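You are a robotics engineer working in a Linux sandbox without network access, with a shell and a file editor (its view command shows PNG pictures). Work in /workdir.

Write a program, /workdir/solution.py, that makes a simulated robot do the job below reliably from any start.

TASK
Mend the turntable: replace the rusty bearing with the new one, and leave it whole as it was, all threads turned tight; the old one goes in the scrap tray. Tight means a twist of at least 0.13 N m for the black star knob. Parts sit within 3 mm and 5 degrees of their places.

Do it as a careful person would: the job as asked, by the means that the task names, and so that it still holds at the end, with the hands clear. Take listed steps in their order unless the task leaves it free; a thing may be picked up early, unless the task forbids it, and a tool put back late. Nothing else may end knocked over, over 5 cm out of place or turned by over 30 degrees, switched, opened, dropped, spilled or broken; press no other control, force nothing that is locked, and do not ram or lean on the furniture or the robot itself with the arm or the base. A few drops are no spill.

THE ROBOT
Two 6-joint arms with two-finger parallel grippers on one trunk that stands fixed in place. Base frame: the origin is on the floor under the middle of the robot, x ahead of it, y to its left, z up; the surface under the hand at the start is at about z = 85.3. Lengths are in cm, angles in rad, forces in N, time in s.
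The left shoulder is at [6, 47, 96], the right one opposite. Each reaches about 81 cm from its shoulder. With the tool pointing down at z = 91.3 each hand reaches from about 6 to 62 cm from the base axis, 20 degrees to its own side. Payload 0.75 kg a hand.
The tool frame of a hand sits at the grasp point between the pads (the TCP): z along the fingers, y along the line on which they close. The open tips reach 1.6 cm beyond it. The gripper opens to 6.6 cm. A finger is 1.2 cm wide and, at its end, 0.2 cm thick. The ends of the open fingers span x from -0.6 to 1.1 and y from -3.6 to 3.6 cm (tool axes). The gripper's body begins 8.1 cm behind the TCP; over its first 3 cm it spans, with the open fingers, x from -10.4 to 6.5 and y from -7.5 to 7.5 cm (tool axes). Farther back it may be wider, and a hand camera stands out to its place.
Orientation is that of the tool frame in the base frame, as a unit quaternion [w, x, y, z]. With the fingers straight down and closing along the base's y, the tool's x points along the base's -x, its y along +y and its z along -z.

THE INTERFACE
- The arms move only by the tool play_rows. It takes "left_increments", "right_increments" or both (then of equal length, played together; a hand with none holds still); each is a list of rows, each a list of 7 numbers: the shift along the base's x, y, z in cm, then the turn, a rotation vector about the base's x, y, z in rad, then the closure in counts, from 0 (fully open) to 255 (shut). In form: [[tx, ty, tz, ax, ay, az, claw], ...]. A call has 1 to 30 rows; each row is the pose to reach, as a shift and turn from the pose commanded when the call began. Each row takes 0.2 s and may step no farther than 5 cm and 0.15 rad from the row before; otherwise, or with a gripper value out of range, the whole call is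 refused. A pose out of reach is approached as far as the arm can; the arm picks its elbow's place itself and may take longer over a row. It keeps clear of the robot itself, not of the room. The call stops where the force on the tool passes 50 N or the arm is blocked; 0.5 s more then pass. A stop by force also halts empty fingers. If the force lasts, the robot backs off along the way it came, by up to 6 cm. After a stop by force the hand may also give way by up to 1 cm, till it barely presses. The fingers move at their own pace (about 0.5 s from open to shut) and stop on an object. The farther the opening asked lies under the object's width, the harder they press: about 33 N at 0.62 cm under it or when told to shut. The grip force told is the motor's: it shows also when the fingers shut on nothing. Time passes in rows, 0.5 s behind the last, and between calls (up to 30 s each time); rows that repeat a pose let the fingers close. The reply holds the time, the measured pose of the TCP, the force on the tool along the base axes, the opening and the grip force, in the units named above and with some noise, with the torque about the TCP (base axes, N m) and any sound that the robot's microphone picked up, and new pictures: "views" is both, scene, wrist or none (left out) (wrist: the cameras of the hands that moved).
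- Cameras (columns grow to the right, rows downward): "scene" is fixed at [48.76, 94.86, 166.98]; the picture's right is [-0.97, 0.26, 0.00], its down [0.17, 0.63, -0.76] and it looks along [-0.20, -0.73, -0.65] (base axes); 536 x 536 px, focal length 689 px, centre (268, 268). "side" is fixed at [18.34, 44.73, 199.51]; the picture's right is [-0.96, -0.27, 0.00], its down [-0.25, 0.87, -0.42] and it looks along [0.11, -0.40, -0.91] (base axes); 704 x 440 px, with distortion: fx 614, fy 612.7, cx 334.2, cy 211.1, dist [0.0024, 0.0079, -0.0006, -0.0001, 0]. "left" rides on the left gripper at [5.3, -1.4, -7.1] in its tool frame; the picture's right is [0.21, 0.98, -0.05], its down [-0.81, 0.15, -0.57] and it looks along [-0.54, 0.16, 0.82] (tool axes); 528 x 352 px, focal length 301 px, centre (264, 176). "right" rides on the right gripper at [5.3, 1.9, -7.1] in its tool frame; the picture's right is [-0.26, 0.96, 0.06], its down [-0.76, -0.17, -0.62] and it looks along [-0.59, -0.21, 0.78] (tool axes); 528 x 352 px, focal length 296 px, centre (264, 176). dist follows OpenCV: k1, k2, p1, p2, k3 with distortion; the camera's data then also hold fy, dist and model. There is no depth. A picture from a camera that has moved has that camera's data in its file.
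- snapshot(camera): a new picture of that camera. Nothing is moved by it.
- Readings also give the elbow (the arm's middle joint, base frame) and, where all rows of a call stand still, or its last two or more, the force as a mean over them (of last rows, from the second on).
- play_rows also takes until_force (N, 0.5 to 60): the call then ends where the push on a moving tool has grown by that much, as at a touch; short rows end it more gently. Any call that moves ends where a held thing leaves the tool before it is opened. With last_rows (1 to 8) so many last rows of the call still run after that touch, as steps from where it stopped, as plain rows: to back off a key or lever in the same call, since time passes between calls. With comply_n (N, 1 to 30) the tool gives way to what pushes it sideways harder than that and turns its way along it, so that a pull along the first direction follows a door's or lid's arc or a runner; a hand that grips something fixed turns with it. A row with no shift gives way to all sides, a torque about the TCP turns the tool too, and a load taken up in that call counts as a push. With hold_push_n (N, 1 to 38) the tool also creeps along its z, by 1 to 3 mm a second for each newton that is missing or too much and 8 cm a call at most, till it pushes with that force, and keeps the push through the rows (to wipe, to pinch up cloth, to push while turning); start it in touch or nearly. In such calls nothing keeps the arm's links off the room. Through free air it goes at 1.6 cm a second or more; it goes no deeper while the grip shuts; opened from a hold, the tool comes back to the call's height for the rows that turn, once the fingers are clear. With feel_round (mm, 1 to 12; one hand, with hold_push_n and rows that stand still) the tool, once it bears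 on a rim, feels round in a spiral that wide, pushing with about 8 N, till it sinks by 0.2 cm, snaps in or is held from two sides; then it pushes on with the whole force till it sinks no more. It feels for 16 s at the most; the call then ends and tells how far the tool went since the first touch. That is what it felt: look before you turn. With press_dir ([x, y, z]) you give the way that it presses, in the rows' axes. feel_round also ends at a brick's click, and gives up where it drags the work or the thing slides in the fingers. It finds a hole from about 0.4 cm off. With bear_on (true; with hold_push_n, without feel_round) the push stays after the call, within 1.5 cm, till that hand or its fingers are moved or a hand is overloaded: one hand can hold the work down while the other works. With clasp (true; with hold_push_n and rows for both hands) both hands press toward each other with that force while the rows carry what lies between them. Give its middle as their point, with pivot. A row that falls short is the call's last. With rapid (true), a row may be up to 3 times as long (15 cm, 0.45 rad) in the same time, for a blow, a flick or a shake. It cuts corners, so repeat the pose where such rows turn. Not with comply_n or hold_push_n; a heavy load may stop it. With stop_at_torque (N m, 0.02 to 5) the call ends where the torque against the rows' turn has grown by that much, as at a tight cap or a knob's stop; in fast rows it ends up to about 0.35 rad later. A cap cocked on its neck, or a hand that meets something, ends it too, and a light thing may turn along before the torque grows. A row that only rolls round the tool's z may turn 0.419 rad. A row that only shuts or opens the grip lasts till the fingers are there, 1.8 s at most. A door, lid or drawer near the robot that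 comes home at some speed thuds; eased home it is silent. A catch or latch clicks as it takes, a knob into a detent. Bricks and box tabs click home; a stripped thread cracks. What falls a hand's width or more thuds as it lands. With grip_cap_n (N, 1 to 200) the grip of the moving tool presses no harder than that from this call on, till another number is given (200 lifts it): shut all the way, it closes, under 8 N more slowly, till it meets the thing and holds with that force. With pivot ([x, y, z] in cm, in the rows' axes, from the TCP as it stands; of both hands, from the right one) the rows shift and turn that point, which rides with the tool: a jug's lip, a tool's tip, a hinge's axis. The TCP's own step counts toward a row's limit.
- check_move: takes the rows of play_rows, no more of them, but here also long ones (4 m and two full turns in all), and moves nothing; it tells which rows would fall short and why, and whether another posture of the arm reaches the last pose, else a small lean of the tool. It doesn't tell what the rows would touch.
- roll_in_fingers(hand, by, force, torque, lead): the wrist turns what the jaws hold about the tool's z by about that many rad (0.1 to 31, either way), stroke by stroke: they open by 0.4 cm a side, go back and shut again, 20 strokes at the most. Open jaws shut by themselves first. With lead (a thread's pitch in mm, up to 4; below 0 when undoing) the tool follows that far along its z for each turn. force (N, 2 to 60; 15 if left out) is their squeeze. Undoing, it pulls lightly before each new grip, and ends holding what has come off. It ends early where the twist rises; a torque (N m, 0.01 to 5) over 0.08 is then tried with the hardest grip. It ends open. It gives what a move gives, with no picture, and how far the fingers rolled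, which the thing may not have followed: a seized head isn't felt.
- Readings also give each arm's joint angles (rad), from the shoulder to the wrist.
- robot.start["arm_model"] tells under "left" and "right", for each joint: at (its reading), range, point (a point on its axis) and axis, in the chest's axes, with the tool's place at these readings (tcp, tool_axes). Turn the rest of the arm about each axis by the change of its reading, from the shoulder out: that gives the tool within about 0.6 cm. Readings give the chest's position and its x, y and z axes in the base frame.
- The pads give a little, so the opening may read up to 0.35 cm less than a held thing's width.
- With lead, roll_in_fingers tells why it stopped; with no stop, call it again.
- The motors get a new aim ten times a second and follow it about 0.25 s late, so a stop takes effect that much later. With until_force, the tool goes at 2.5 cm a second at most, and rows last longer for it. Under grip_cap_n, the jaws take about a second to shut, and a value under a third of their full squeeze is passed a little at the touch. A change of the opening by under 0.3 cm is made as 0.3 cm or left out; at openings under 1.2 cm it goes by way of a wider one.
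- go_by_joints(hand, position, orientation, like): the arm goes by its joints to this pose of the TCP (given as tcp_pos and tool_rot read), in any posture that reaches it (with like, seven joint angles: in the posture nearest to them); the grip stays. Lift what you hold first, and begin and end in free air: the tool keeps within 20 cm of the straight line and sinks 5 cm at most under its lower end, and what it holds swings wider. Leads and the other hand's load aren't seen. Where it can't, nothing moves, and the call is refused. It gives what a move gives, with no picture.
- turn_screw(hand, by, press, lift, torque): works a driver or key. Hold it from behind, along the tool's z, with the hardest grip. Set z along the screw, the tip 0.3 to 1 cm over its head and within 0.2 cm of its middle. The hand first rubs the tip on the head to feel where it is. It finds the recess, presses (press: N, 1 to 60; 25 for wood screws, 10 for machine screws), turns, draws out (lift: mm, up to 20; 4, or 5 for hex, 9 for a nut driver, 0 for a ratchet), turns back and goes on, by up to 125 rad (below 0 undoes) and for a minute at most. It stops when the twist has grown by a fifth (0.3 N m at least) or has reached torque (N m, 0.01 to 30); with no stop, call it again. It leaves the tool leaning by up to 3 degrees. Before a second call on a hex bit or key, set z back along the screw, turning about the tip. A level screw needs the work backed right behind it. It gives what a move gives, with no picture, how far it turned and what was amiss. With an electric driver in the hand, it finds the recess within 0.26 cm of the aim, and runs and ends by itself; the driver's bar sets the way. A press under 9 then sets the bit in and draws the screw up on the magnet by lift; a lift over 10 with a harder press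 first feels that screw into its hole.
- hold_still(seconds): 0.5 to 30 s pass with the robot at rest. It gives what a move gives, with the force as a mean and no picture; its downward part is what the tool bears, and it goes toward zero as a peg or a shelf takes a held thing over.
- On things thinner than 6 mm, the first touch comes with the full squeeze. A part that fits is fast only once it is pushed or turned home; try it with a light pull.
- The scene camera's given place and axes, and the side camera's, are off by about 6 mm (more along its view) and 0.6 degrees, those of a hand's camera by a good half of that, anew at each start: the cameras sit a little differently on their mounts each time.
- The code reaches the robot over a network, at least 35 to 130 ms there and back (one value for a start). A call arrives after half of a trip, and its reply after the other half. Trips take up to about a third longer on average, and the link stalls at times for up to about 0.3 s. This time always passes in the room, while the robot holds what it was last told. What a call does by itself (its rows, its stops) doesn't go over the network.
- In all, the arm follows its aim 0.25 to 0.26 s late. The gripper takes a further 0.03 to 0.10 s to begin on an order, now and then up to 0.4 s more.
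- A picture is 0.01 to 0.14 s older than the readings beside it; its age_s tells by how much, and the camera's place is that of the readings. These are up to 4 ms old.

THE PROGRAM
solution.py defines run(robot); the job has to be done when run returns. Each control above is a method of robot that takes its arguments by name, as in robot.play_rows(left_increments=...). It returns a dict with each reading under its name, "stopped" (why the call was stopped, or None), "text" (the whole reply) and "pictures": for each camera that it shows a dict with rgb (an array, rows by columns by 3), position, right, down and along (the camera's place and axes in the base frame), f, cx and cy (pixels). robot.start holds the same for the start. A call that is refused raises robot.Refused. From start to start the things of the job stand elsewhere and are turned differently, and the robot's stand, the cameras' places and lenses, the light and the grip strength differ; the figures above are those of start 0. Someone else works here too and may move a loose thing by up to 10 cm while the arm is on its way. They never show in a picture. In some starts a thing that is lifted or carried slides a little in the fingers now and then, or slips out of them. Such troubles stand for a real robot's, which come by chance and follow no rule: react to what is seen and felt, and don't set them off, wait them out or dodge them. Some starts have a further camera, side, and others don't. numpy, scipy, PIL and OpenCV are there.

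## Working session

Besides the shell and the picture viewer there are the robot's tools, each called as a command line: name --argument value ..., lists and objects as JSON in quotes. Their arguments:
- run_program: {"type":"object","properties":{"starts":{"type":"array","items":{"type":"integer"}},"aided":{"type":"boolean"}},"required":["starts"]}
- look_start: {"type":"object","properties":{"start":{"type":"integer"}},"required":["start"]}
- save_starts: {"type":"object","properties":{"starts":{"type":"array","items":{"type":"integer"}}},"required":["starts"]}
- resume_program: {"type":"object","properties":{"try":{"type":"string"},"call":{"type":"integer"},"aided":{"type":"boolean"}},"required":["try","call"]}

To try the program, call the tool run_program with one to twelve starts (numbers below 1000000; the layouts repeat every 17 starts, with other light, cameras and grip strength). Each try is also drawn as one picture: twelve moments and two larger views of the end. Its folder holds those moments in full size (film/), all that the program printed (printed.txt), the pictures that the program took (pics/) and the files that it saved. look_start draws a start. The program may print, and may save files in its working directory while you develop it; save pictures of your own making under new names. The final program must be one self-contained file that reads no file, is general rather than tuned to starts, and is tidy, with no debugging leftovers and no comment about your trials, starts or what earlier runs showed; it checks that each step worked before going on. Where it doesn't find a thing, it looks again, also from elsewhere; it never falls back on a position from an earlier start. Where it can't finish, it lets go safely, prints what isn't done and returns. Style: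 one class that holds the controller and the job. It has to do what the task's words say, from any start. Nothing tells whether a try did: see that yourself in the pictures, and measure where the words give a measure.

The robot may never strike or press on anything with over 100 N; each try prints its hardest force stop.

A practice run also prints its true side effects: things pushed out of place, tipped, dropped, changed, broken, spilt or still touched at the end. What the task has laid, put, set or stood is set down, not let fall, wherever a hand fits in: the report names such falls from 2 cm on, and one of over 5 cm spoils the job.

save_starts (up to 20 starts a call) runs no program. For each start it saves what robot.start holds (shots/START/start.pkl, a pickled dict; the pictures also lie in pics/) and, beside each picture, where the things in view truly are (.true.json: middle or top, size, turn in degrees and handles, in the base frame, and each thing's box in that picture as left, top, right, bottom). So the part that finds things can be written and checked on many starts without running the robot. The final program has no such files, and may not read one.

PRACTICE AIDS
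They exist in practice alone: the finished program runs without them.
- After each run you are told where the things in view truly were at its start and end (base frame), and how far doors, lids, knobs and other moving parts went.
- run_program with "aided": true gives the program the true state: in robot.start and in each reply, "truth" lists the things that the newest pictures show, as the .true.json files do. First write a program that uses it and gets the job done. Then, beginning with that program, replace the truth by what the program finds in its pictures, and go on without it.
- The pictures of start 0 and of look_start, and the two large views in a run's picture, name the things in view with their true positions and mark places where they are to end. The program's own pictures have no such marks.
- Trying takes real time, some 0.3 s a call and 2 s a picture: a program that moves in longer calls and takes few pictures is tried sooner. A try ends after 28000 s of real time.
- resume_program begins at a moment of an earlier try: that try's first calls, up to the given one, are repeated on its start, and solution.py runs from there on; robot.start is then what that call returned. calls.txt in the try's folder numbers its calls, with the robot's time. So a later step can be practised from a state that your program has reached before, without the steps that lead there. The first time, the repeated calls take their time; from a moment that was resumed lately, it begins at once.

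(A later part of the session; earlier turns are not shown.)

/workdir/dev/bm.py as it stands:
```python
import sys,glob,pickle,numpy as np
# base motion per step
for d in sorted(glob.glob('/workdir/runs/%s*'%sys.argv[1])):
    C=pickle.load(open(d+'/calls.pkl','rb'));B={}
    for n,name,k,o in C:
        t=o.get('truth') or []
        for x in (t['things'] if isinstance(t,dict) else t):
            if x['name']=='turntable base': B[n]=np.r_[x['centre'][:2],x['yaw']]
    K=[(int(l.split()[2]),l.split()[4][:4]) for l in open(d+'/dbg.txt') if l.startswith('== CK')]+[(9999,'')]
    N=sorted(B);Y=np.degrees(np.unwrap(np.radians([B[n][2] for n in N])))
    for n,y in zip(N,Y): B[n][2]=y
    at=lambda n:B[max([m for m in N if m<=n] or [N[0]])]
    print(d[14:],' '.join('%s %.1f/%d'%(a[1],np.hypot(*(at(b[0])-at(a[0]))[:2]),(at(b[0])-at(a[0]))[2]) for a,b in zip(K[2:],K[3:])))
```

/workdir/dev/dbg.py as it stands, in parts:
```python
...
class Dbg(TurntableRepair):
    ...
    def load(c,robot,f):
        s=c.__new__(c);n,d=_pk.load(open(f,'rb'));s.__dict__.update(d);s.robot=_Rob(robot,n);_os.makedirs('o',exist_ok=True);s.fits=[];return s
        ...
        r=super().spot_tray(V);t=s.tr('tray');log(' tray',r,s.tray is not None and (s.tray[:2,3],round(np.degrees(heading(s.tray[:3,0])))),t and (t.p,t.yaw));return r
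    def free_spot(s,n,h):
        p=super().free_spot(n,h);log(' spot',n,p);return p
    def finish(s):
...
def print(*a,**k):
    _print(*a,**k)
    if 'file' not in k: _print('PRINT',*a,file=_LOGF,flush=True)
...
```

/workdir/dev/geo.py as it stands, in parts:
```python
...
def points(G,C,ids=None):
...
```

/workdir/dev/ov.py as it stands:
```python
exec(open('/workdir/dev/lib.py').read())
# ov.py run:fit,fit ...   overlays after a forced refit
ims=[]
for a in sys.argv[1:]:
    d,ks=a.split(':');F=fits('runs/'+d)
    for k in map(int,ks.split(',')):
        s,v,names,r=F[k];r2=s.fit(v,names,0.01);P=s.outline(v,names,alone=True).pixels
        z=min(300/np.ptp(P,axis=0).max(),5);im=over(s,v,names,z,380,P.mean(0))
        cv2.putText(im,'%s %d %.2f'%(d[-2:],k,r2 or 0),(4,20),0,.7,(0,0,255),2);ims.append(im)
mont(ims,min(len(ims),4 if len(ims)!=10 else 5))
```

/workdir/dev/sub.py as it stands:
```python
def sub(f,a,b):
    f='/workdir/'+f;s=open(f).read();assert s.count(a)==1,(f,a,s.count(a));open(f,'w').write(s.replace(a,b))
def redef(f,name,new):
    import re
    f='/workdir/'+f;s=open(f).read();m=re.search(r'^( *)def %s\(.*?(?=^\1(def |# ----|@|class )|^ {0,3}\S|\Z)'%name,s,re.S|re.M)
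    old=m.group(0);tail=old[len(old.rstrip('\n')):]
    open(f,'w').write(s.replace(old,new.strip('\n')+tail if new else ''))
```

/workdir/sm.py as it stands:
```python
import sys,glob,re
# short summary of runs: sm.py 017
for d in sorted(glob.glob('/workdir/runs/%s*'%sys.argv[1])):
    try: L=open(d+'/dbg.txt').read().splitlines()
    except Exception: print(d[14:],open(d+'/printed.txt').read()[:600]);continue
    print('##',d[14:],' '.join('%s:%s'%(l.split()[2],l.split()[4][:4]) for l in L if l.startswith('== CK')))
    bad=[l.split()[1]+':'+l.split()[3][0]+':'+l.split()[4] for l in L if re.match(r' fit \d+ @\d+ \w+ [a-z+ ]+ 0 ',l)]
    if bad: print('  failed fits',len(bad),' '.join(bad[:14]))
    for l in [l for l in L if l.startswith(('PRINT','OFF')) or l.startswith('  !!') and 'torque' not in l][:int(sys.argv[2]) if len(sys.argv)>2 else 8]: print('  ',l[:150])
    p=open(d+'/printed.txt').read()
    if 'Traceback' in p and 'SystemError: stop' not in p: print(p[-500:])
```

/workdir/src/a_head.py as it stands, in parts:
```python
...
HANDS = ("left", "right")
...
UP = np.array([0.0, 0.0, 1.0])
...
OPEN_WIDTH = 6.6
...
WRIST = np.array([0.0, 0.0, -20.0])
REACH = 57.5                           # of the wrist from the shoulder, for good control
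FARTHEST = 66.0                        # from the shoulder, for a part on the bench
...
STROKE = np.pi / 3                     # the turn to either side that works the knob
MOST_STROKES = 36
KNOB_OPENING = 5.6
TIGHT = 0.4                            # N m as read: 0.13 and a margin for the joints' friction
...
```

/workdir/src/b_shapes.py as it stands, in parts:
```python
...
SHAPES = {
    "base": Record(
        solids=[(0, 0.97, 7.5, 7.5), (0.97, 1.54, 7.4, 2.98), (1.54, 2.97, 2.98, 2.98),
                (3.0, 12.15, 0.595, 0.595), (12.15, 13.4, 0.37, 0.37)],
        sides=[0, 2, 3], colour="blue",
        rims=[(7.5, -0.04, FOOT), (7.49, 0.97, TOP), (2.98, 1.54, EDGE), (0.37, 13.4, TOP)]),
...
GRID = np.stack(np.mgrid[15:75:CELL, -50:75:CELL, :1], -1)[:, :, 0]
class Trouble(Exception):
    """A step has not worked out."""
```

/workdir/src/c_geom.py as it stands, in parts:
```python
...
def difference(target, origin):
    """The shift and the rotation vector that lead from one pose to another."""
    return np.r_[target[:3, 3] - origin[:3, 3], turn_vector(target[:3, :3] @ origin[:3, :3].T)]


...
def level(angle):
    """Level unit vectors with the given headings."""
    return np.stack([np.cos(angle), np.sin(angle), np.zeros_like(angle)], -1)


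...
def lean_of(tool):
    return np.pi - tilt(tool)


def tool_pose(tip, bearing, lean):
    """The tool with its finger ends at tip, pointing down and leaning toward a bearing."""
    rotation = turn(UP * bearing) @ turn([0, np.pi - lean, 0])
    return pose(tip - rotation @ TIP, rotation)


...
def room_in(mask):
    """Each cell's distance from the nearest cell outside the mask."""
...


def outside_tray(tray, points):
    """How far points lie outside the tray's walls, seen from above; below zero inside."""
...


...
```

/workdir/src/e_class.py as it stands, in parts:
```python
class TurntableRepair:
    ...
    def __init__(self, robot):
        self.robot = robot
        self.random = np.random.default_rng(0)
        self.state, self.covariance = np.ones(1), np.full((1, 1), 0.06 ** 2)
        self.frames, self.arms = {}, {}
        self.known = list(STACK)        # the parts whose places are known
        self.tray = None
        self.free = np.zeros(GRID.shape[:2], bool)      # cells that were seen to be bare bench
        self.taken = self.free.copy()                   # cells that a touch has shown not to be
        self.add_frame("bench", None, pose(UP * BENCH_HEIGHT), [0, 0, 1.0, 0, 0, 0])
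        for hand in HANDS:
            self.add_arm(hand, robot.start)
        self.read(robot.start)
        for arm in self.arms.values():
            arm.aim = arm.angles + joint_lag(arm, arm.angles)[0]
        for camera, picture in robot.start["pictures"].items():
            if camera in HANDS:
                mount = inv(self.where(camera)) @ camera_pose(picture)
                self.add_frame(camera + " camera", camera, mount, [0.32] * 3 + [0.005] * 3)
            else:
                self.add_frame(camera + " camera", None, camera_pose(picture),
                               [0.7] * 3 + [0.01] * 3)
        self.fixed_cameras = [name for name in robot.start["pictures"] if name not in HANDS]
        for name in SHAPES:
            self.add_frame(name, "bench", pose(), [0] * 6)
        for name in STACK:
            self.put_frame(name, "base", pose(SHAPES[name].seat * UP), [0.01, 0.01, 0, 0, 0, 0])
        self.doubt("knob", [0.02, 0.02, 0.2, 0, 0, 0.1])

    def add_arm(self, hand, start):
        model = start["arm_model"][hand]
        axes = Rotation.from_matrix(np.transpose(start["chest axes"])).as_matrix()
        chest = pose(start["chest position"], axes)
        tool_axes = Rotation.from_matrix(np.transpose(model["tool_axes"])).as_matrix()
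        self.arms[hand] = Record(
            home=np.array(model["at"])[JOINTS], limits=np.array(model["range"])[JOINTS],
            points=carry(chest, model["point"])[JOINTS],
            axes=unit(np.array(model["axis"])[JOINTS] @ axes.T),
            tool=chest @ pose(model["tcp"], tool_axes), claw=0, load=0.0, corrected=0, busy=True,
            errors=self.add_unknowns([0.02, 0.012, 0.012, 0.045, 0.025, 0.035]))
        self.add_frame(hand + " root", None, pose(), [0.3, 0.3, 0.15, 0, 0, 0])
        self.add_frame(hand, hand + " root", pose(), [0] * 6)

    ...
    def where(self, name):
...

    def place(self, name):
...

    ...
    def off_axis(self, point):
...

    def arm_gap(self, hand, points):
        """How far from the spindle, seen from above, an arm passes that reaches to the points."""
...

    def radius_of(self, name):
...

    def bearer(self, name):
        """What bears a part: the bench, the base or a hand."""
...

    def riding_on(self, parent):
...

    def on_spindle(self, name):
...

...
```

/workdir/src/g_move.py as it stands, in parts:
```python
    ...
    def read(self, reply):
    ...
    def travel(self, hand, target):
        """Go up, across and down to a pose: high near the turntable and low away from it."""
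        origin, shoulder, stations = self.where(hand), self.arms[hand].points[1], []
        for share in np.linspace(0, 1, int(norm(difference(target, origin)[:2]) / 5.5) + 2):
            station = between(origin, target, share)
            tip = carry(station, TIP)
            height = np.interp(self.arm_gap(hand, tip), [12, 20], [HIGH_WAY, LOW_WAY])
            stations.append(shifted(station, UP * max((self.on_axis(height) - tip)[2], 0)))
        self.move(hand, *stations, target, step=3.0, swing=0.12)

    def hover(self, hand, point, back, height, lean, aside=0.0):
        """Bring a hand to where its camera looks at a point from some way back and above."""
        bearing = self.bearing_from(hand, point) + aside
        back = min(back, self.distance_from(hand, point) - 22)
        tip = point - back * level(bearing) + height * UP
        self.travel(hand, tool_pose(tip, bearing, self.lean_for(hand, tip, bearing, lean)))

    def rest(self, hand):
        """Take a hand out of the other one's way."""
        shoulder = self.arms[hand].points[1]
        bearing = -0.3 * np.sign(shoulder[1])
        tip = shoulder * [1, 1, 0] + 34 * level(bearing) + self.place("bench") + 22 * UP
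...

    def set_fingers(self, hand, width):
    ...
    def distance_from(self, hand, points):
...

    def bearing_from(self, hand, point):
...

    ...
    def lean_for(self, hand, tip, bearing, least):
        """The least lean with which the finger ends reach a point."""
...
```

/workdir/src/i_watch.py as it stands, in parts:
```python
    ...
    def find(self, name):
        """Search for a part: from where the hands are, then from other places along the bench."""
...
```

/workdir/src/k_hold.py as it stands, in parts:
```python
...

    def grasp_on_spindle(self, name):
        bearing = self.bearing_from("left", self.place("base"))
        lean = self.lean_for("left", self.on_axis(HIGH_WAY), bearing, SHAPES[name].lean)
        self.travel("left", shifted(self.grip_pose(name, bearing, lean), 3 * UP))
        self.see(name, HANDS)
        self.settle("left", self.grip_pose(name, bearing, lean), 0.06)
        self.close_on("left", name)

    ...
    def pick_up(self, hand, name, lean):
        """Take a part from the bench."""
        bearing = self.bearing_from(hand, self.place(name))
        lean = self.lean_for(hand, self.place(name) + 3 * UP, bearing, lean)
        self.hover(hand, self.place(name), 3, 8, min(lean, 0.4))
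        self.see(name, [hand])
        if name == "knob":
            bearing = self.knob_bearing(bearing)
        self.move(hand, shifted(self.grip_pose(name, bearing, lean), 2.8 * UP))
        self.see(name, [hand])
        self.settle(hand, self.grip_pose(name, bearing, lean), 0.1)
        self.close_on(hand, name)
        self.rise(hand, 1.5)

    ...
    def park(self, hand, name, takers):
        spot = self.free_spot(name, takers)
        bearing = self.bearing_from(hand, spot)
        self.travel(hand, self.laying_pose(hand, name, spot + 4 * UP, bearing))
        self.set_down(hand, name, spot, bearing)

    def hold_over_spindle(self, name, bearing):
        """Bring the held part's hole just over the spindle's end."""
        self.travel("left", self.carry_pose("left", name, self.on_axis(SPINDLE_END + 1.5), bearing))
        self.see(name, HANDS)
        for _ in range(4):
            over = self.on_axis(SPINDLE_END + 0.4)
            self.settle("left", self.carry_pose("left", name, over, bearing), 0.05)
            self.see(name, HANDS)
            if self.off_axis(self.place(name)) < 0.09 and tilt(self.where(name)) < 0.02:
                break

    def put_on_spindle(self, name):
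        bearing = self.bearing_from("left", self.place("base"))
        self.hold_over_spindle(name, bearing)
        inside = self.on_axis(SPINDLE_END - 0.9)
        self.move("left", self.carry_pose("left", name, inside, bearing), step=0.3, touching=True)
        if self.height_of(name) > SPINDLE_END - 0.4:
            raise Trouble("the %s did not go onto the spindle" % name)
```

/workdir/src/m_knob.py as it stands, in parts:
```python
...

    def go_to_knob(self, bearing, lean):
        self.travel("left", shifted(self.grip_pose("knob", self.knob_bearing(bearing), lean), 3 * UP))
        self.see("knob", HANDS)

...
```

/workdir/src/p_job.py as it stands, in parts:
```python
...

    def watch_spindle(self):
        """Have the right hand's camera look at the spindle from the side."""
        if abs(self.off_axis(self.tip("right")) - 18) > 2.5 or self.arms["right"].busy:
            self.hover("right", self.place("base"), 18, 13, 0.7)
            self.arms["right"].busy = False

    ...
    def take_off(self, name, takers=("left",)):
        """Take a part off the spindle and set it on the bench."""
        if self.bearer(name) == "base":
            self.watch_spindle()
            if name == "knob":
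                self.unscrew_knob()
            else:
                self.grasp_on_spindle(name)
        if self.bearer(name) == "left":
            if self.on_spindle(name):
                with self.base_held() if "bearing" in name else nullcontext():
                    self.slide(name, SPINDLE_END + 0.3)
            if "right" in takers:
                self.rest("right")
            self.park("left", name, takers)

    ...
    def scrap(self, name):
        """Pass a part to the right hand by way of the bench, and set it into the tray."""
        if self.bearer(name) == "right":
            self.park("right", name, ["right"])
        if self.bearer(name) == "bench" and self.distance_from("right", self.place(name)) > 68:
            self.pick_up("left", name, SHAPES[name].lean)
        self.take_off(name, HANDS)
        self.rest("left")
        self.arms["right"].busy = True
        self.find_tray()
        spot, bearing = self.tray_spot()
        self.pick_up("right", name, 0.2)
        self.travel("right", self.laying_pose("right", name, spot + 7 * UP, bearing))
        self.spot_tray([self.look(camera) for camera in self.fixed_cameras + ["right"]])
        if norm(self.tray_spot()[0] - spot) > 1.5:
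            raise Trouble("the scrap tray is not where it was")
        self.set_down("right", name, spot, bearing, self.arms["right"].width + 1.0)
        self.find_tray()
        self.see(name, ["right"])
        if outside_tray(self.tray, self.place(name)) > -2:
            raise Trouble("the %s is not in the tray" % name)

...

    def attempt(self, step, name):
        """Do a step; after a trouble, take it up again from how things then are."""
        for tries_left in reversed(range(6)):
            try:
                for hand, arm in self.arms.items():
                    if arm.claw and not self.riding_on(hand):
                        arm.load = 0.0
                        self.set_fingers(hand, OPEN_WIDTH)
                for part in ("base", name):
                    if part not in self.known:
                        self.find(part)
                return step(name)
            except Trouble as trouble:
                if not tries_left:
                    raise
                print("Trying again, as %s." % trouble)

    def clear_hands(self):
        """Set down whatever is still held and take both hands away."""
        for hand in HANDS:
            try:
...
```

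```bash
cd /workdir && cat > /tmp/e.py <<'E'
exec(open('/workdir/dev/sub.py').read())
sub('src/e_class.py','claw=0, load=0.0, corrected=0, busy=True,','claw=0, load=0.0, corrected=0,')
sub('src/e_class.py','''        self.tray = None
''','''        self.tray = None
        self.watcher = None             # the hand that was left looking at the spindle
''')
sub('src/g_move.py','''        origin, shoulder, stations = self.where(hand), self.arms[hand].points[1], []
''','''        origin, stations = self.where(hand), []
''')
sub('src/e_class.py','''        self.watcher = None             # the hand that was left looking at the spindle
''','')
redef('src/g_move.py','hover','''
    def hover(self, hand, point, back, height, lean, aside=0.0):
        """Bring a hand to where its camera looks at a point from some way back and above."""
        bearing = self.bearing_from(hand, point) + aside
        back = min(back, self.distance_from(hand, point) - 22)
        tip = point - back * level(bearing) + height * UP
        target = tool_pose(tip, bearing, self.lean_for(hand, tip, bearing, lean))
        way = difference(target, self.where(hand))
        if norm(way[:3]) > 2 or norm(way[3:]) > 0.1:
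            self.travel(hand, target)
''')
redef('src/p_job.py','watch_spindle','''
    def watch_spindle(self):
        """Have the right hand's camera look at the spindle from the side."""
        self.hover("right", self.place("base"), 18, 13, 0.7)
''')
sub('src/p_job.py','''        if self.bearer(name) == "bench" and self.distance_from("right", self.place(name)) > 68:
            self.pick_up("left", name, SHAPES[name].lean)
''','')
sub('src/p_job.py','''        self.arms["right"].busy = True
''','')
sub('src/k_hold.py','''        """Take a part from the bench."""
''','''        """Take a part from the bench; if it is too far off, the other hand brings it nearer."""
        distances = {each: self.distance_from(each, self.place(name)) for each in HANDS}
        nearer = min(HANDS, key=distances.get)
        if nearer != hand and distances[hand] > FARTHEST + 2:
            self.rest(hand)
            self.pick_up(nearer, name, 0.3)
            self.park(nearer, name, HANDS)
            self.rest(nearer)
''')
sub('src/k_hold.py','self.free_spot(name, takers)','self.free_spot(hand, name, takers)')
redef('src/h_search.py','free_spot','''
    def free_spot(self, hand, name, takers):
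        """A place with room for a hand to set a part down, which all the takers reach well."""
        radius = self.radius_of(name)
        room = np.minimum(room_in(self.free & ~self.taken) + 0.7, outside_tray(self.tray, GRID))
        for other in set(self.riding_on("bench")) - {name}:
            distance = norm((GRID - self.place(other))[..., :2], axis=2)
            room = np.minimum(room, distance - max(self.radius_of(other), 3.7))
        overhang = self.place("base")[0] - self.radius_of("base") - (GRID[..., 0] - radius)
        cost = (5 * np.maximum(max(radius + 1.5, 5.2) - room, 0) + 0.1 * self.off_axis(GRID)
                + np.maximum(overhang, 0))
        for taker in takers:
            distance, gap = self.distance_from(taker, GRID), self.arm_gap(taker, GRID)
            farthest = REACH - 1 - WRIST[2] * np.sin(SHAPES[name].lean)
            cost += 0.3 * np.maximum(np.abs(distance - 48) - 6, 0) + np.maximum(18 - gap, 0)
            cost[(distance > min(farthest, FARTHEST)) | (gap < 10)] = np.inf
        for other in set(HANDS) - {hand}:
            cost[norm((GRID - self.tip(other))[..., :2], axis=2) < 16] = np.inf
        cost[room < radius + 0.8] = np.inf
        if np.isinf(cost.min()):
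            raise Trouble("there is no room for the " + name)
        return GRID[np.unravel_index(cost.argmin(), cost.shape)] + self.place("bench")
''')
sub('dev/dbg.py','''def free_spot(s,n,h):
        p=super().free_spot(n,h)''','''def free_spot(s,a,n,h):
        p=super().free_spot(a,n,h)''')
sub('src/k_hold.py','''        self.hold_over_spindle(name, bearing)
        inside''','''        self.hold_over_spindle(name, bearing)
        if not SHAPES[name].lean - 0.12 < lean_of(self.where("left")) < 0.72:
            raise Trouble("the %s has turned in the fingers" % name)
        inside''')
sub('src/k_hold.py','''        """Bring the held part's hole just over the spindle's end."""
''','''        """Bring the held part's hole just over the spindle's end."""
        self.watch_spindle()
''')
sub('src/k_hold.py','''    def grasp_on_spindle(self, name):
''','''    def grasp_on_spindle(self, name):
        self.watch_spindle()
''')
sub('src/m_knob.py','''    def go_to_knob(self, bearing, lean):
''','''    def go_to_knob(self, bearing, lean):
        self.watch_spindle()
''')
s=open('/workdir/src/p_job.py').read().replace('            self.watch_spindle()\n','').replace('        self.watch_spindle()\n','');open('/workdir/src/p_job.py','w').write(s)
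redef('src/p_job.py','attempt','''
    def attempt(self, step, name):
        """Do a step; after a trouble, take it up again from how things then are."""
        for failures in range(MOST_TRIES):
            try:
                for hand, arm in self.arms.items():
                    if arm.claw and not self.riding_on(hand):
                        arm.load = 0.0
                        self.set_fingers(hand, OPEN_WIDTH)
                for part in ("base", name):
                    if part not in self.known:
                        self.find(part)
                if failures % 2 == 0 and self.bearer(name) == "left" and not self.on_spindle(name):
                    self.park("left", name, ["left"])
                return step(name)
            except Trouble as trouble:
                if failures == MOST_TRIES - 1:
                    raise
                print("Trying again, as %s." % trouble)
''')
sub('src/a_head.py','MOST_STROKES = 36\n','MOST_STROKES, MOST_TRIES = 36, 7\n')
E
python3 /tmp/e.py; python3 build.py dev/dbg.py dev/mvlog.py
```

```text
1623 lines
```

run_program --starts '[24,25,30,31]' --aided true

```text
start 24: the program ran to its end; ended at 809 s after 490 calls; force stops 0; side effects: none; picture: runs/022_start24/film.png
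truly, at the start (base frame, cm): turntable base middle [45.4, 13.5, 91.7], turned -95.0 degrees; new bearing middle [42.1, 36.7, 85.8], turned 1.0 degrees; aluminium turntable disc middle [45.4, 13.5, 92.3], turned -95.0 degrees; centring cone middle [45.4, 13.5, 94.7], turned -95.0 degrees; brass collar middle [45.4, 13.5, 96.5], turned -95.0 degrees; black star knob middle [45.4, 13.5, 98.8], turned 147.0 degrees; scrap top [40.0, -7.4, 85.4], turned -90.0 degrees; scrap tray middle [40.0, -7.4, 86.3], turned -90.0 degrees; second bench drawer middle [38.3, -10.6, 71.1], slid to 5.07 (shut 0.0, open 36.0)
truly, at the end (base frame, cm): turntable base middle [46.1, 13.4, 91.7], turned -92.0 degrees; new bearing middle [46.0, 13.4, 88.8], turned -24.0 degrees; aluminium turntable disc middle [64.0, 22.7, 86.3], turned -77.0 degrees; centring cone middle [51.4, 39.8, 86.1], turned -64.0 degrees; brass collar middle [58.1, 33.1, 85.7], turned -69.0 degrees; black star knob middle [57.7, 28.7, 86.4], turned -20.0 degrees; rusty bearing middle [39.9, -7.1, 86.2], turned -166.0 degrees; scrap top [39.6, -7.4, 85.4], turned -91.0 degrees; scrap tray middle [39.6, -7.4, 86.3], turned -91.0 degrees; second bench drawer middle [38.3, -10.6, 71.1], slid to 5.07 (shut 0.0, open 36.0); steel rule middle [72.3, -20.7, 85.1], turned 168.0 degrees; blue leg of the angle gauge middle [66.5, -37.8, 86.3], turned to 0.0 degrees (shut 0.0, open 180.0); angle gauge middle [66.2, -37.9, 86.1], turned -81.0 degrees; chipping hammer middle [68.2, -47.9, 86.2], turned -1.0 degrees; wire brush middle [78.0, -29.8, 86.8], turned 166.0 degrees; third bench drawer middle [38.8, -60.2, 71.1], slid to 0.0 (shut 0.0, open 36.0)
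truly, parts that move: second bench drawer slides from 0 (shut) to 360 (open) mm: 50.7 at the start, 50.7 to 50.7 on the way, 50.7 at the end; first bench drawer slides from 0 (shut) to 360 (open) mm: 0 at the start, 0 to 0 on the way, 0 at the end; blue leg of the angle gauge turns from 0 (shut) to 180 (open) degrees: 0 at the start, 0 to 0 on the way, 0 at the end; third bench drawer slides from 0 (shut) to 360 (open) mm: 0 at the start, 0 to 0 on the way, 0 at the end
Trying again, as the rusty bearing has slid in the fingers.
Trying again, as the copper ring has slipped out of the fingers.
Trying again, as the copper ring is nowhere to be seen.
Trying again, as the right hand fell short of a pose.
Trying again, as the copper ring is not where it was.
Trying again, as the fingers did not get hold of the copper ring.
Trying again, as the copper ring is not where it was.
Stopped, as the left hand fell short of a pose. Not done: put on the copper ring; put on the disc; put on the cone; put on the collar; screw the knob tight.
The left hand could not be taken clear, as the left hand fell short of a pose.

start 25: the program ran to its end; ended at 1106 s after 635 calls; force stops 0; side effects: none; picture: runs/022_start25/film.png
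truly, at the start (base frame, cm): turntable base middle [47.3, 8.8, 90.9], turned -88.0 degrees; new bearing middle [41.3, 26.0, 85.1], turned -45.0 degrees; aluminium turntable disc middle [47.3, 8.8, 91.4], turned -88.0 degrees; centring cone middle [47.3, 8.8, 93.8], turned -88.0 degrees; brass collar middle [47.3, 8.8, 95.6], turned -88.0 degrees; black star knob middle [47.3, 8.8, 97.7], turned -88.0 degrees; scrap top [41.3, -10.0, 84.7], turned -88.0 degrees; scrap tray middle [41.3, -10.0, 85.7], turned -88.0 degrees
truly, at the end (base frame, cm): turntable base middle [49.0, 8.8, 90.9], turned 90.0 degrees; new bearing middle [49.0, 8.7, 88.0], turned 120.0 degrees; copper earth ring middle [49.0, 8.7, 89.5], turned 91.0 degrees; aluminium turntable disc middle [49.0, 8.7, 91.4], turned 91.0 degrees; centring cone middle [49.0, 8.7, 93.8], turned 91.0 degrees; brass collar middle [49.0, 8.8, 95.6], turned 91.0 degrees; black star knob middle [49.0, 8.8, 97.7], turned 139.0 degrees; rusty bearing middle [41.4, -9.4, 85.5], turned -156.0 degrees; scrap top [41.3, -10.0, 84.7], turned -88.0 degrees; scrap tray middle [41.3, -10.0, 85.7], turned -88.0 degrees; blue leg of the angle gauge middle [69.6, -35.9, 85.5], turned to 0.0 degrees (shut 0.0, open 180.0); angle gauge middle [69.3, -35.8, 85.3], turned -95.0 degrees
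truly, parts that move: first bench drawer slides from 0 (shut) to 360 (open) mm: 0 at the start, 0 to 0 on the way, 0 at the end; second bench drawer slides from 0 (shut) to 360 (open) mm: 0 at the start, 0 to 0 on the way, 0 at the end; blue leg of the angle gauge turns from 0 (shut) to 180 (open) degrees: 0 at the start, 0 to 0 on the way, 0 at the end
Trying again, as the new bearing has slid in the fingers.
The turntable is mended and the rusty bearing is in the scrap tray.

start 30: the program ran to its end; ended at 1130 s after 632 calls; force stops 2, the hardest at 50 N; side effects: none; picture: runs/022_start30/film.png
truly, at the start (base frame, cm): turntable base middle [47.9, 14.1, 92.5], turned -93.0 degrees; new bearing middle [41.8, 32.4, 86.2], turned 74.0 degrees; aluminium turntable disc middle [47.9, 14.1, 93.1], turned -93.0 degrees; centring cone middle [47.9, 14.1, 95.7], turned -93.0 degrees; brass collar middle [47.9, 14.1, 97.6], turned -93.0 degrees; black star knob middle [47.9, 14.1, 100.1], turned 126.0 degrees; scrap top [48.8, -14.0, 85.7], turned -110.0 degrees; scrap tray middle [48.8, -14.0, 86.7], turned -110.0 degrees; second bench drawer middle [42.5, -10.2, 71.4], slid to 4.39 (shut 0.0, open 36.0)
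truly, at the end (base frame, cm): turntable base middle [48.0, 14.7, 92.5], turned -93.0 degrees; new bearing middle [47.9, 14.7, 89.4], turned 67.0 degrees; copper earth ring middle [47.9, 14.7, 91.0], turned -89.0 degrees; aluminium turntable disc middle [47.9, 14.7, 93.1], turned -88.0 degrees; centring cone middle [47.9, 14.7, 95.7], turned -95.0 degrees; brass collar middle [47.9, 14.7, 97.6], turned -95.0 degrees; black star knob middle [48.0, 14.7, 99.9], turned 25.0 degrees; rusty bearing middle [49.1, -14.0, 86.6], turned -176.0 degrees; scrap top [48.8, -14.0, 85.7], turned -110.0 degrees; blue leg of the angle gauge middle [63.7, -34.8, 86.6], turned to 0.0 degrees (shut 0.0, open 180.0); scrap tray middle [48.8, -14.0, 86.7], turned -110.0 degrees; angle gauge middle [63.5, -34.9, 86.4], turned -80.0 degrees; tacked tee joint middle [46.7, -69.1, 89.7], turned -85.0 degrees; first bench drawer middle [49.3, 38.9, 71.4], slid to 0.0 (shut 0.0, open 36.0); steel rule middle [70.2, -20.4, 85.4], turned -164.0 degrees; pen cap middle [75.5, 23.8, 89.4], turned 89.0 degrees
truly, parts that move: second bench drawer slides from 0 (shut) to 360 (open) mm: 43.9 at the start, 43.9 to 43.9 on the way, 43.9 at the end; blue leg of the angle gauge turns from 0 (shut) to 180 (open) degrees: 0 at the start, 0 to 0 on the way, 0 at the end; first bench drawer slides from 0 (shut) to 360 (open) mm: 0 at the start, 0 to 0 on the way, 0 at the end
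Trying again, as the disc has slipped out of the fingers.
Trying again, as stopped in row 7 (right hand): the force on the tool passed its limit at 50 N (the readings are from after the stop); the commanded pose is now the measured one.
Trying again, as stopped in row 9 (right hand): the force on the tool passed its limit at 50 N (the readings are from after the stop); the commanded pose is now the measured one.
Trying again, as a pose is out of the right hand's reach.
Trying again, as a pose is out of the right hand's reach.
Trying again, as a pose is out of the right hand's reach.
Trying again, as a pose is out of the right hand's reach.
Stopped, as a pose is out of the right hand's reach. Not done: screw the knob tight.

start 31: the program ran to its end; ended at 760 s after 454 calls; force stops 0; side effects: none; picture: runs/022_start31/film.png
truly, at the start (base frame, cm): turntable base middle [40.8, 16.0, 92.2], turned -88.0 degrees; new bearing middle [37.1, 33.2, 86.4], turned 81.0 degrees; aluminium turntable disc middle [40.8, 16.0, 92.8], turned -88.0 degrees; centring cone middle [40.8, 16.0, 95.2], turned -88.0 degrees; brass collar middle [40.8, 16.0, 96.9], turned -88.0 degrees; black star knob middle [40.8, 16.0, 99.1], turned -88.0 degrees; scrap top [44.6, -9.2, 86.0], turned -106.0 degrees; scrap tray middle [44.6, -9.2, 87.0], turned -106.0 degrees; second bench drawer middle [41.7, -8.6, 71.6], slid to 0.0 (shut 0.0, open 36.0)
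truly, at the end (base frame, cm): turntable base middle [41.4, 15.5, 92.2], turned -79.0 degrees; new bearing middle [37.1, 33.2, 86.4], turned 81.0 degrees; copper earth ring middle [53.9, 48.5, 86.3], turned -42.0 degrees; aluminium turntable disc middle [43.2, 43.1, 86.9], turned -48.0 degrees; centring cone middle [54.1, 38.4, 86.7], turned -55.0 degrees; brass collar middle [55.6, 29.6, 86.3], turned -61.0 degrees; black star knob middle [46.8, 32.6, 86.9], turned -140.0 degrees; rusty bearing middle [35.8, -2.0, 86.4], turned -108.0 degrees; scrap top [44.6, -9.2, 86.0], turned -106.0 degrees; pen cap middle [67.4, 26.5, 89.8], turned 90.0 degrees; scrap tray middle [44.6, -9.2, 87.0], turned -106.0 degrees; tacked tee joint middle [46.2, -67.3, 90.3], turned -80.0 degrees; chipping hammer middle [68.9, -43.9, 86.8], turned 0.0 degrees; rusty pry bar middle [67.1, 58.2, 90.0], turned -68.0 degrees; blue leg of the angle gauge middle [68.1, -31.2, 86.7], turned to 0.0 degrees (shut 0.0, open 180.0); angle gauge middle [67.8, -31.2, 86.6], turned -74.0 degrees
truly, parts that move: second bench drawer slides from 0 (shut) to 360 (open) mm: 0 at the start, 0 to 0 on the way, 0 at the end; first bench drawer slides from 0 (shut) to 360 (open) mm: 0 at the start, 0 to 0 on the way, 0 at the end; blue leg of the angle gauge turns from 0 (shut) to 180 (open) degrees: 0 at the start, 0 to 0 on the way, 0 at the end
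Trying again, as the scrap tray is not where it was.
Trying again, as the scrap tray is not where it was.
Trying again, as the scrap tray is not where it was.
Trying again, as the scrap tray is not where it was.
Trying again, as the scrap tray is not where it was.
Trying again, as the scrap tray is not where it was.
Stopped, as the scrap tray is not where it was. Not done: put the rusty bearing in the scrap tray; put on the new bearing; put on the copper ring; put on the disc; put on the cone; put on the collar; screw the knob tight.
```

```bash
cd /workdir; python3 sm.py 022 0 | cut -c1-230; python3 dev/bm.py 022; echo; grep -B7 -A14 "copper ring has slipped" runs/022_start24/dbg.txt | cut -c1-150; grep "!!" runs/022_start24/dbg.txt | cut -c1-330
```

```text
## 022_start24 0:base 15:new 31:knob 140:coll 158:cone 176:disc 199:copp 220:rust 331:new 384:copp
  failed fits 14 23:s:new 113:s:copper 115:l:copper 119:s:copper 120:l:copper 125:l:copper 126:l:copper 127:l:copper 133:l:copper 134:l:copper 136:l:copper 137:l:copper 138:l:copper 139:s:copper
## 022_start25 0:base 15:new 31:knob 131:coll 150:cone 167:disc 186:copp 207:rust 282:new 351:copp 379:disc 416:cone 457:coll 481:knob
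## 022_start30 0:base 15:new 39:knob 153:coll 169:cone 188:disc 206:copp 227:rust 296:new 345:copp 379:disc 427:cone 458:coll 484:knob
  failed fits 5 26:s:new 27:l:new 119:s:disc 121:l:disc 122:s:disc
## 022_start31 0:base 15:new 31:knob 141:coll 158:cone 176:disc 195:copp 216:rust
022_start24 knob 0.2/0 coll 0.0/0 cone 0.0/0 disc 0.2/0 copp 0.1/0 rust 0.3/3 new 0.2/0 copp 0.0/0
022_start25 knob 0.1/1 coll 0.0/0 cone 0.0/0 disc 0.1/0 copp 0.1/0 rust 0.1/1 new 0.2/-1 copp 0.1/0 disc 0.1/0 cone 0.0/0 coll 0.0/0 knob 1.5/-182
022_start30 knob 0.1/0 coll 0.0/0 cone 0.0/0 disc 0.0/0 copp 0.0/0 rust 0.0/0 new 0.0/0 copp 0.0/0 disc 0.0/0 cone 0.0/0 coll 0.0/0 knob 0.5/0
022_start31 knob 0.4/4 coll 0.0/0 cone 0.1/0 disc 0.1/0 copp 0.1/0 rust 0.4/5

 fit 108 @384 right base 0.934 [46.28 13.11 85.15] d [ 0.03 -0.01  0.01] tilt 0.0 T [46.1 13.4 85. ] 0 age 0
 fit 109 @384 left new be 0.829 [46.26 13.12 88.12] d [-0.02  0.02 -0.07] tilt 0.0 T [46.  13.4 88. ] 0 age 0
 fit 110 @384 right new be 0.831 [46.26 13.14 88.13] d [-0.    0.01  0.01] tilt 0.0 T [46.  13.4 88. ] 0 age 0
== CK 384 put_on copper ring t 696.7
 fit 111 @386 left copper 1.0 [60.16 43.02 85.18] d [ 0.01 -0.01  0.  ] tilt 0.0 T [59.8 43.3 85. ] 0 age 0
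 fit 112 @388 left copper 0.897 [60.17 42.98 85.17] d [ 0.01 -0.03 -0.01] tilt 0.0 T [59.8 43.3 85. ] 0 age 0
  !! 393 play_rows stopped in row 1 (left hand): the held thing left the tool; the commanded pose is now the measured one ['stopped in row 1 (left han
PRINT Trying again, as the copper ring has slipped out of the fingers.
OFF398 left [-0.28 -0.07 -0.95] [ 0.27 -0.44  1.85  0.01  1.77 -0.02]
PRINT Trying again, as the copper ring is nowhere to be seen.
 fit 113 @448 scene copper 0 [40.5  -8.5  85.17] d [0. 0. 0.] tilt 0.0 T [59.8 43.3 85. ] 0 age 0
 fit 114 @448 side copper None [40.5  -8.5  85.17] d [0. 0. 0.] tilt 0.0 T [59.8 43.3 85. ] 0 age 0
 fit 115 @450 left copper 0 [40.5  -8.5  85.17] d [0. 0. 0.] tilt 0.0 T [59.8 43.3 85. ] 0 age 1
 fit 116 @453 scene copper None [43.25 -3.25 85.17] d [0. 0. 0.] tilt 0.0 T [59.8 43.3 85. ] 0 age 4
 fit 117 @453 side copper 0.8 [42.68 -3.37 85.17] d [-0.57 -0.12 -0.  ] tilt 0.0 T [59.8 43.3 85. ] 0 age 4
  !! 454 play_rows None ['right hand out of reach, approached as far as the arm can: row 17 (row 17: the arm would meet the other arm; short by 1.0 cm
PRINT Trying again, as the right hand fell short of a pose.
 fit 118 @457 scene copper None [41.75 -6.75 85.17] d [0. 0. 0.] tilt 0.0 T [59.8 43.3 85. ] 0 age 8
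 fit 119 @457 side copper 0 [41.75 -6.75 85.17] d [0. 0. 0.] tilt 0.0 T [59.8 43.3 85. ] 0 age 8
 fit 120 @458 left copper 0 [41.75 -6.75 85.17] d [0. 0. 0.] tilt 0.0 T [59.8 43.3 85. ] 0 age 9
 fit 121 @458 scene copper None [37.   -2.75 85.17] d [0. 0. 0.] tilt 0.0 T [59.8 43.3 85. ] 0 age 9
 fit 122 @458 side copper None [37.   -2.75 85.17] d [0. 0. 0.] tilt 0.0 T [59.8 43.3 85. ] 0 age 9
  !! 393 play_rows stopped in row 1 (left hand): the held thing left the tool; the commanded pose is now the measured one ['stopped in row 1 (left hand): the held thing left the tool; the commanded pose is now the measured one']
  !! 454 play_rows None ['right hand out of reach, approached as far as the arm can: row 17 (row 17: the arm would meet the other arm; short by 1.0 cm and 0.017 rad)']
  !! 488 play_rows None ['left hand out of reach, approached as far as the arm can: row 3 (row 3: the arm would meet the other arm; short by 1.1 cm and 0.0 rad)']
  !! 489 play_rows None ['left hand out of reach, approached as far as the arm can: row 1 (row 1: the arm would meet the other arm; short by 3.7 cm and 0.017 rad)']
```

```bash
cd /workdir && ls runs/022_start24/pics | grep -v json | sed -n '60,95p' | tr '\n' ' '; sed -n 389,402p runs/022_start24/calls.txt | cut -c1-90; cat > dev/tt.py <<'E'
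import sys,pickle,numpy as np
# tt.py run name lo hi: true track of a thing
C=pickle.load(open('/workdir/runs/%s/calls.pkl'%sys.argv[1],'rb'));last=None
for n,name,k,o in C:
    if not int(sys.argv[3])<=n<=int(sys.argv[4]): continue
    t=o.get('truth') or []
    for x in (t['things'] if isinstance(t,dict) else t):
        if sys.argv[2] in x['name']:
            v=(x['centre'],x['foot_top_z'],x['tilt'],x['yaw'])
            if v!=last: print(n,name[:4],*v,o.get('left_tcp_pos'),o.get('left_width'),[l for l in o['text'].splitlines() if 'sound' in l])
            last=v
E
python3 dev/tt.py 022_start24 copper 386 490; echo; grep -B3 -A1 "disc has slipped" runs/022_start30/dbg.txt | cut -c1-120;  python3 dev/tt.py 022_start30 disc 379 410
```

```text
341_left.png 349_scene.png 350_side.png 351_right.png 353_right.png 355_right.png 357_right.png 362_scene.png 363_side.png 364_right.png 365_right.png 371_scene.png 372_side.png 373_right.png 375_right.png 376_right.png 379_left.png 381_left.png 389_left.png 390_right.png 397_left.png 398_right.png 404_left.png 408_left.png 412_left.png 417_left.png 421_left.png 425_left.png 430_left.png 431_right.png 434_left.png 436_left.png 443_scene.png 444_side.png 445_left.png 447_scene.png 389 705.6 s play_rows
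390 707.2 s play_rows
391 708.7 s play_rows
392 709.9 s play_rows
393 711.1 s play_rows
394 712.4 s play_rows
395 712.4 s snapshot
396 712.5 s snapshot
397 712.6 s snapshot
398 718.2 s play_rows
399 718.2 s snapshot
400 718.3 s snapshot
401 718.4 s snapshot
402 721.7 s play_rows
386 snap [59.8, 43.3, 85.7] [85.0, 86.4] 0 -59.0 None None []
392 play [59.8, 43.3, 85.7] [85.0, 86.4] 0 -57.0 [59.53, 43.47, 88.58] 4.37 []

 fit 117 @381 left disc 0.9 [55.34 49.74 85.52] d [-0.02  0.01 -0.  ] tilt 0.0 T [54.9 49.8 85.4] 0 age 0
 fit 118 @383 left disc 0.932 [55.36 49.72 85.51] d [ 0.02 -0.02 -0.  ] tilt 0.0 T [54.9 49.8 85.4] 0 age 0
  !! 388 play_rows stopped in row 4 (left hand): the held thing left the tool; the commanded pose is now the measured on
PRINT Trying again, as the disc has slipped out of the fingers.
 fit 119 @392 scene disc 0 [19.5  73.75 85.52] d [0. 0. 0.] tilt 0.0 T [55.  49.7 85.4] 0 age 0
379 snap [54.9, 49.8, 86.8] [85.4, 88.1] 0 -51.0 None None []
386 play [54.9, 49.7, 86.8] [85.4, 88.1] 0 -51.0 [54.48, 50.03, 88.17] 4.22 []
387 play [55.0, 49.6, 88.3] [86.8, 89.7] 0 -51.0 [54.58, 49.94, 89.66] 4.22 []
388 play [55.0, 49.7, 86.8] [85.4, 88.1] 0 -50.0 [53.93, 45.86, 94.21] 0.0 []
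406 play [55.0, 49.8, 86.8] [85.4, 88.1] 0 -50.0 [54.64, 50.08, 88.16] 4.22 []
407 play [55.3, 49.7, 88.2] [86.8, 89.6] 0 -51.0 [54.93, 49.99, 89.57] 4.22 []
408 play [47.5, 14.2, 102.7] [101.2, 104.1] 1 -86.0 [47.28, 14.81, 104.25] 4.14 []
```

```bash
cd /workdir && grep " tray " runs/022_start31/dbg.txt | head -6 | cut -c1-110;  for d in runs/019_start2[0125] runs/019_start27 runs/022_start2[45] runs/022_start30; do grep "^ tray " $d/dbg.txt | sed -n 4,5p | sed 's/array//g' | cut -c7-90 | tr '\n' '|'; echo; done; grep -B2 -A3 "passed its limit" runs/022_start30/dbg.txt | grep -v PRINT | cut -c1-130 | head -12; grep -E "^T[0-9]+ knob|!!" runs/022_start25/dbg.txt | tail -16 | sed -E 's/ L [0-9.-]+ 1 \[[^]]*\] \[[^]]*\]//; s/stopped in row/row/' | cut -c1-85
```

```text
 tray 0.938 (array([44.5, -9. ]), 76) (array([44.6, -9.2, 85.6]), -106.0)
 tray 0.794 (array([44.75, -9.  ]), 72) (array([44.6, -9.2, 85.6]), -106.0)
 tray 0.971 (array([44.5 , -9.25]), 72) (array([44.6, -9.2, 85.6]), -106.0)
 tray 0.798 (array([44.75, -9.  ]), 72) (array([44.6, -9.2, 85.6]), -106.0)
 tray 0.457 (array([ 46.5 , -10.25]), 32) (array([44.6, -9.2, 85.6]), -106.0)
PRINT Trying again, as the scrap tray is not where it was.
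0.903 (([ 52.25, -17.75]), 112) (([ 52. , -17.9,  84.6]), -69.0)|0.741 (([ 52.  , -17.75]), 112) (([ 52. , -17.9,  84.6]), -69.0)|
0.908 (([34.5 , -2.75]), 100) (([34.4, -3.1, 84.9]), -79.0)|0.721 (([34.75, -3.  ]), 104) (([34.4, -3.1, 84.9]), -79.0)|
0.927 (([ 41.25, -14.  ]), 84) (([ 40.7, -14.2,  84. ]), -98.0)|0.935 (([ 41.  , -14.25]), 84) (([ 40.7, -14.2,  84. ]), -98.0)|
0.9 (([41.25, -9.75]), 92) (([ 41.3, -10. ,  84.3]), -88.0)|0.835 (([ 41.75, -10.  ]), 96) (([ 41.3, -10. ,  84.3]), -88.0)|
0.845 (([45.25, -9.25]), 80) (([44.5, -9.4, 85.1]), -101.0)|0.847 (([45.  , -9.25]), 76) (([44.5, -9.4, 85.1]), -101.0)|
0.865 (([40.5 , -7.25]), 88) (([40. , -7.4, 85. ]), -90.0)|0.801 (([40.75, -7.5 ]), 84) (([40. , -7.4, 85. ]), -90.0)|
0.903 (([41.25, -9.75]), 92) (([ 41.3, -10. ,  84.3]), -88.0)|0.833 (([ 41.75, -10.  ]), 96) (([ 41.3, -10. ,  84.3]), -88.0)|
0.878 (([ 49.25, -14.  ]), 72) (([ 48.8, -14. ,  85.4]), -110.0)|0.875 (([ 49.  , -14.25]), 72) (([ 48.8, -14. ,  85.4]), -110.0)|
T624 knob z 12.37 L 0.2 1 [ 0.02 -0.02 -0.03] [10.  4.] 98.5 0 [47.7 14.2 85.4] -93.0 tw -0.07 lag -0.050 w 3.57 25.0
T625 knob z 12.39 L 0.2 1 [ 0.02 -0.03  0.02] [8. 5.] 98.5 0 [47.7 14.2 85.4] -93.0 tw 0.68 lag -0.071 w 3.57 25.0
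  !! 627 play_rows stopped in row 7 (right hand): the force on the tool passed its limit at 50 N (the readings are from after the 
  !! 630 play_rows stopped in row 9 (right hand): the force on the tool passed its limit at 50 N (the readings are from after the 
  !! 608 play_rows row 3 (left hand): the torque grew by the amount asked; the comman
T608 knob z 12.35 96.3 0 [48.6  9.2 84.3] -162.0 tw -0.00 lag -0.868 w 3.26 -113.0
T609 knob z 12.34 96.3 0 [48.8  9.2 84.3] -165.0 tw 0.12 lag -0.033 w 3.26 -115.0
T610 knob z 12.36 96.3 0 [48.9  9.2 84.3] -167.0 tw 0.22 lag -0.039 w 3.26 -118.0
T611 knob z 12.36 96.3 0 [48.8  9.2 84.3] -169.0 tw 0.15 lag -0.034 w 3.26 -120.0
T612 knob z 12.35 96.3 0 [48.8  8.7 84.3] 151.0 tw 0.35 lag -0.050 w 3.26 -160.0
T613 knob z 12.35 96.3 0 [48.8  8.7 84.3] 150.0 tw 0.31 lag -0.050 w 3.26 -161.0
T614 knob z 12.34 96.3 0 [48.8  8.6 84.3] 148.0 tw 0.35 lag -0.052 w 3.26 -163.0
T615 knob z 12.35 96.3 0 [48.8  8.6 84.3] 147.0 tw 0.33 lag -0.055 w 3.26 -164.0
  !! 621 play_rows row 3 (left hand): the torque grew by the amount asked; the comman
T621 knob z 12.39 96.3 0 [48.9  8.7 84.3] 144.0 tw -0.14 lag -1.022 w 3.26 -165.0
T622 knob z 12.37 96.3 0 [48.9  8.7 84.3] 144.0 tw 0.15 lag -0.037 w 3.26 -167.0
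T623 knob z 12.36 96.3 0 [48.9  8.8 84.3] 141.0 tw 0.12 lag -0.035 w 3.26 -170.0
T624 knob z 12.36 96.3 0 [48.9  8.7 84.3] 139.0 tw 0.17 lag -0.040 w 3.26 -172.0
T625 knob z 12.39 96.3 0 [49.   8.6 84.3] 91.0 tw 0.44 lag -0.058 w 3.26 140.0
T626 knob z 12.39 96.3 0 [49.   8.7 84.3] 90.0 tw 0.40 lag -0.058 w 3.26 139.0
```

```bash
cd /workdir && cat > dev/cc.py <<'E'
import sys,pickle,numpy as np
C=pickle.load(open('/workdir/runs/%s/calls.pkl'%sys.argv[1],'rb'));h=sys.argv[2]
for n,name,k,o in C:
    if any(int(a.split('-')[0])<=n<=int(a.split('-')[1]) for a in sys.argv[3:]) and name=='play_rows':
        w=[x for x in k if 'incr' in x][0];print(n,w[0],len(k[w]),np.round(k[w][-1][:3],1),o[h+'_tcp_pos'],o[h+'_wrist_force'],'STOP' if o['stopped'] else '')
E
python3 dev/cc.py 022_start30 right 610-630; echo;  python3 dev/cc.py 022_start25 right 583-602
```

```text
610 l 1 [0. 0. 0.] [46.22, 7.2, 88.82] [-1.0, -0.2, 27.3] 
611 l 25 [ 0.4 -0.1 -0.5] [46.22, 7.2, 88.82] [-1.9, 1.3, 27.1] 
612 l 1 [0. 0. 0.] [46.22, 7.2, 88.82] [-2.2, -0.3, 26.3] 
614 l 10 [-0.4  0.   0.5] [46.22, 7.2, 88.82] [-2.0, 0.6, 26.1] 
615 l 1 [0. 0. 0.] [46.21, 7.2, 88.82] [-1.8, 0.7, 28.1] 
616 l 25 [ 0.4 -0.  -0.5] [46.22, 7.19, 88.82] [-1.2, 1.1, 25.0] 
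617 l 1 [-0.1  0.1  0. ] [46.22, 7.19, 88.82] [-0.8, 0.5, 26.4] 
618 l 10 [-0.3 -0.   0.5] [46.22, 7.19, 88.82] [-1.2, 0.3, 26.6] 
619 l 1 [0. 0. 0.] [46.22, 7.19, 88.82] [-0.6, -0.4, 26.4] 
620 l 25 [ 0.4 -0.1 -0.6] [46.22, 7.19, 88.82] [-2.1, -0.4, 25.7] 
621 l 1 [-0.1  0.1  0.1] [46.22, 7.19, 88.82] [-0.7, 0.5, 27.2] 
622 l 10 [-0.3  0.   0.5] [46.22, 7.19, 88.82] [-1.9, 1.5, 25.6] 
623 l 1 [0. 0. 0.] [46.22, 7.19, 88.82] [-1.7, -0.1, 26.4] 
624 l 25 [ 0.4 -0.1 -0.5] [46.24, 7.19, 88.84] [1.7, 2.1, 2.4] STOP
625 l 2 [ 0.1  0.  -0.4] [46.23, 7.2, 88.85] [3.4, 2.6, -0.5] 
626 l 1 [ 0. -0. -0.] [46.23, 7.21, 88.85] [2.0, 1.7, 0.8] 
627 r 13 [-0.9 -3.4 11.5] [46.46, 7.81, 90.08] [-5.8, -5.8, -1.8] STOP
628 l 1 [0. 0. 0.] [46.47, 7.83, 90.11] [-6.2, -7.2, -0.7] 
629 r 1 [-0.  0.  0.] [46.47, 7.82, 90.1] [-5.7, -5.3, -1.2] 
630 r 14 [-9.4 -9.7  9.6] [45.68, 7.36, 96.9] [-5.1, -6.5, -2.3] STOP

583 l 1 [0. 0. 0.] [44.45, 3.04, 86.89] [-3.8, -3.3, 27.6] 
584 l 25 [ 0.8  0.2 -1.4] [44.46, 3.05, 86.89] [-3.4, -4.0, 29.7] 
585 l 1 [ 0.1  0.  -0. ] [44.46, 3.05, 86.89] [-4.5, -4.2, 27.0] 
586 l 10 [-0.9 -0.3  1.4] [44.46, 3.05, 86.89] [-2.7, -4.4, 27.9] 
587 l 1 [0. 0. 0.] [44.43, 3.06, 86.89] [-2.7, -4.1, 29.8] 
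588 l 25 [ 0.8  0.3 -1.3] [44.44, 3.06, 86.89] [-4.0, -3.2, 26.8] 
589 l 1 [ 0.   0.  -0.1] [44.44, 3.06, 86.89] [-3.6, -2.8, 27.6] 
591 l 10 [-0.8 -0.3  1.2] [44.45, 3.06, 86.89] [-3.2, -4.1, 27.2] 
592 l 1 [0. 0. 0.] [44.45, 3.06, 86.89] [-2.9, -3.4, 31.2] 
593 l 25 [ 0.8  0.2 -1.4] [44.44, 3.11, 86.89] [0.6, 1.2, 1.5] STOP
594 l 2 [ 0.   0.1 -0.5] [44.33, 3.19, 86.91] [-1.9, -1.7, 1.2] 
595 l 2 [ 0.  -0.  -0.1] [44.3, 3.2, 86.9] [-1.9, -1.1, -0.1] 
596 l 2 [-0.2 -0.2 -0. ] [44.3, 3.2, 86.9] [-1.3, -1.6, 0.4] 
597 l 1 [ 0.3  0.3 -0. ] [44.3, 3.2, 86.9] [-1.9, -1.3, 0.9] 
598 l 10 [-0.9 -0.4  1.4] [44.31, 3.19, 86.9] [-1.1, -1.5, -0.1] 
599 l 5 [ 0.2 -0.1 -1.3] [44.31, 3.19, 86.9] [-1.7, -2.1, -0.2] 
600 l 1 [0. 0. 0.] [44.31, 3.19, 86.9] [-2.0, -1.4, 0.0] 
601 l 23 [ 1.   0.3 -0.2] [44.33, 3.18, 86.9] [-1.9, -2.1, 0.0] 
602 l 2 [-0.2 -0.2  0. ] [44.33, 3.18, 86.9] [-1.8, -0.6, -0.6] 
```

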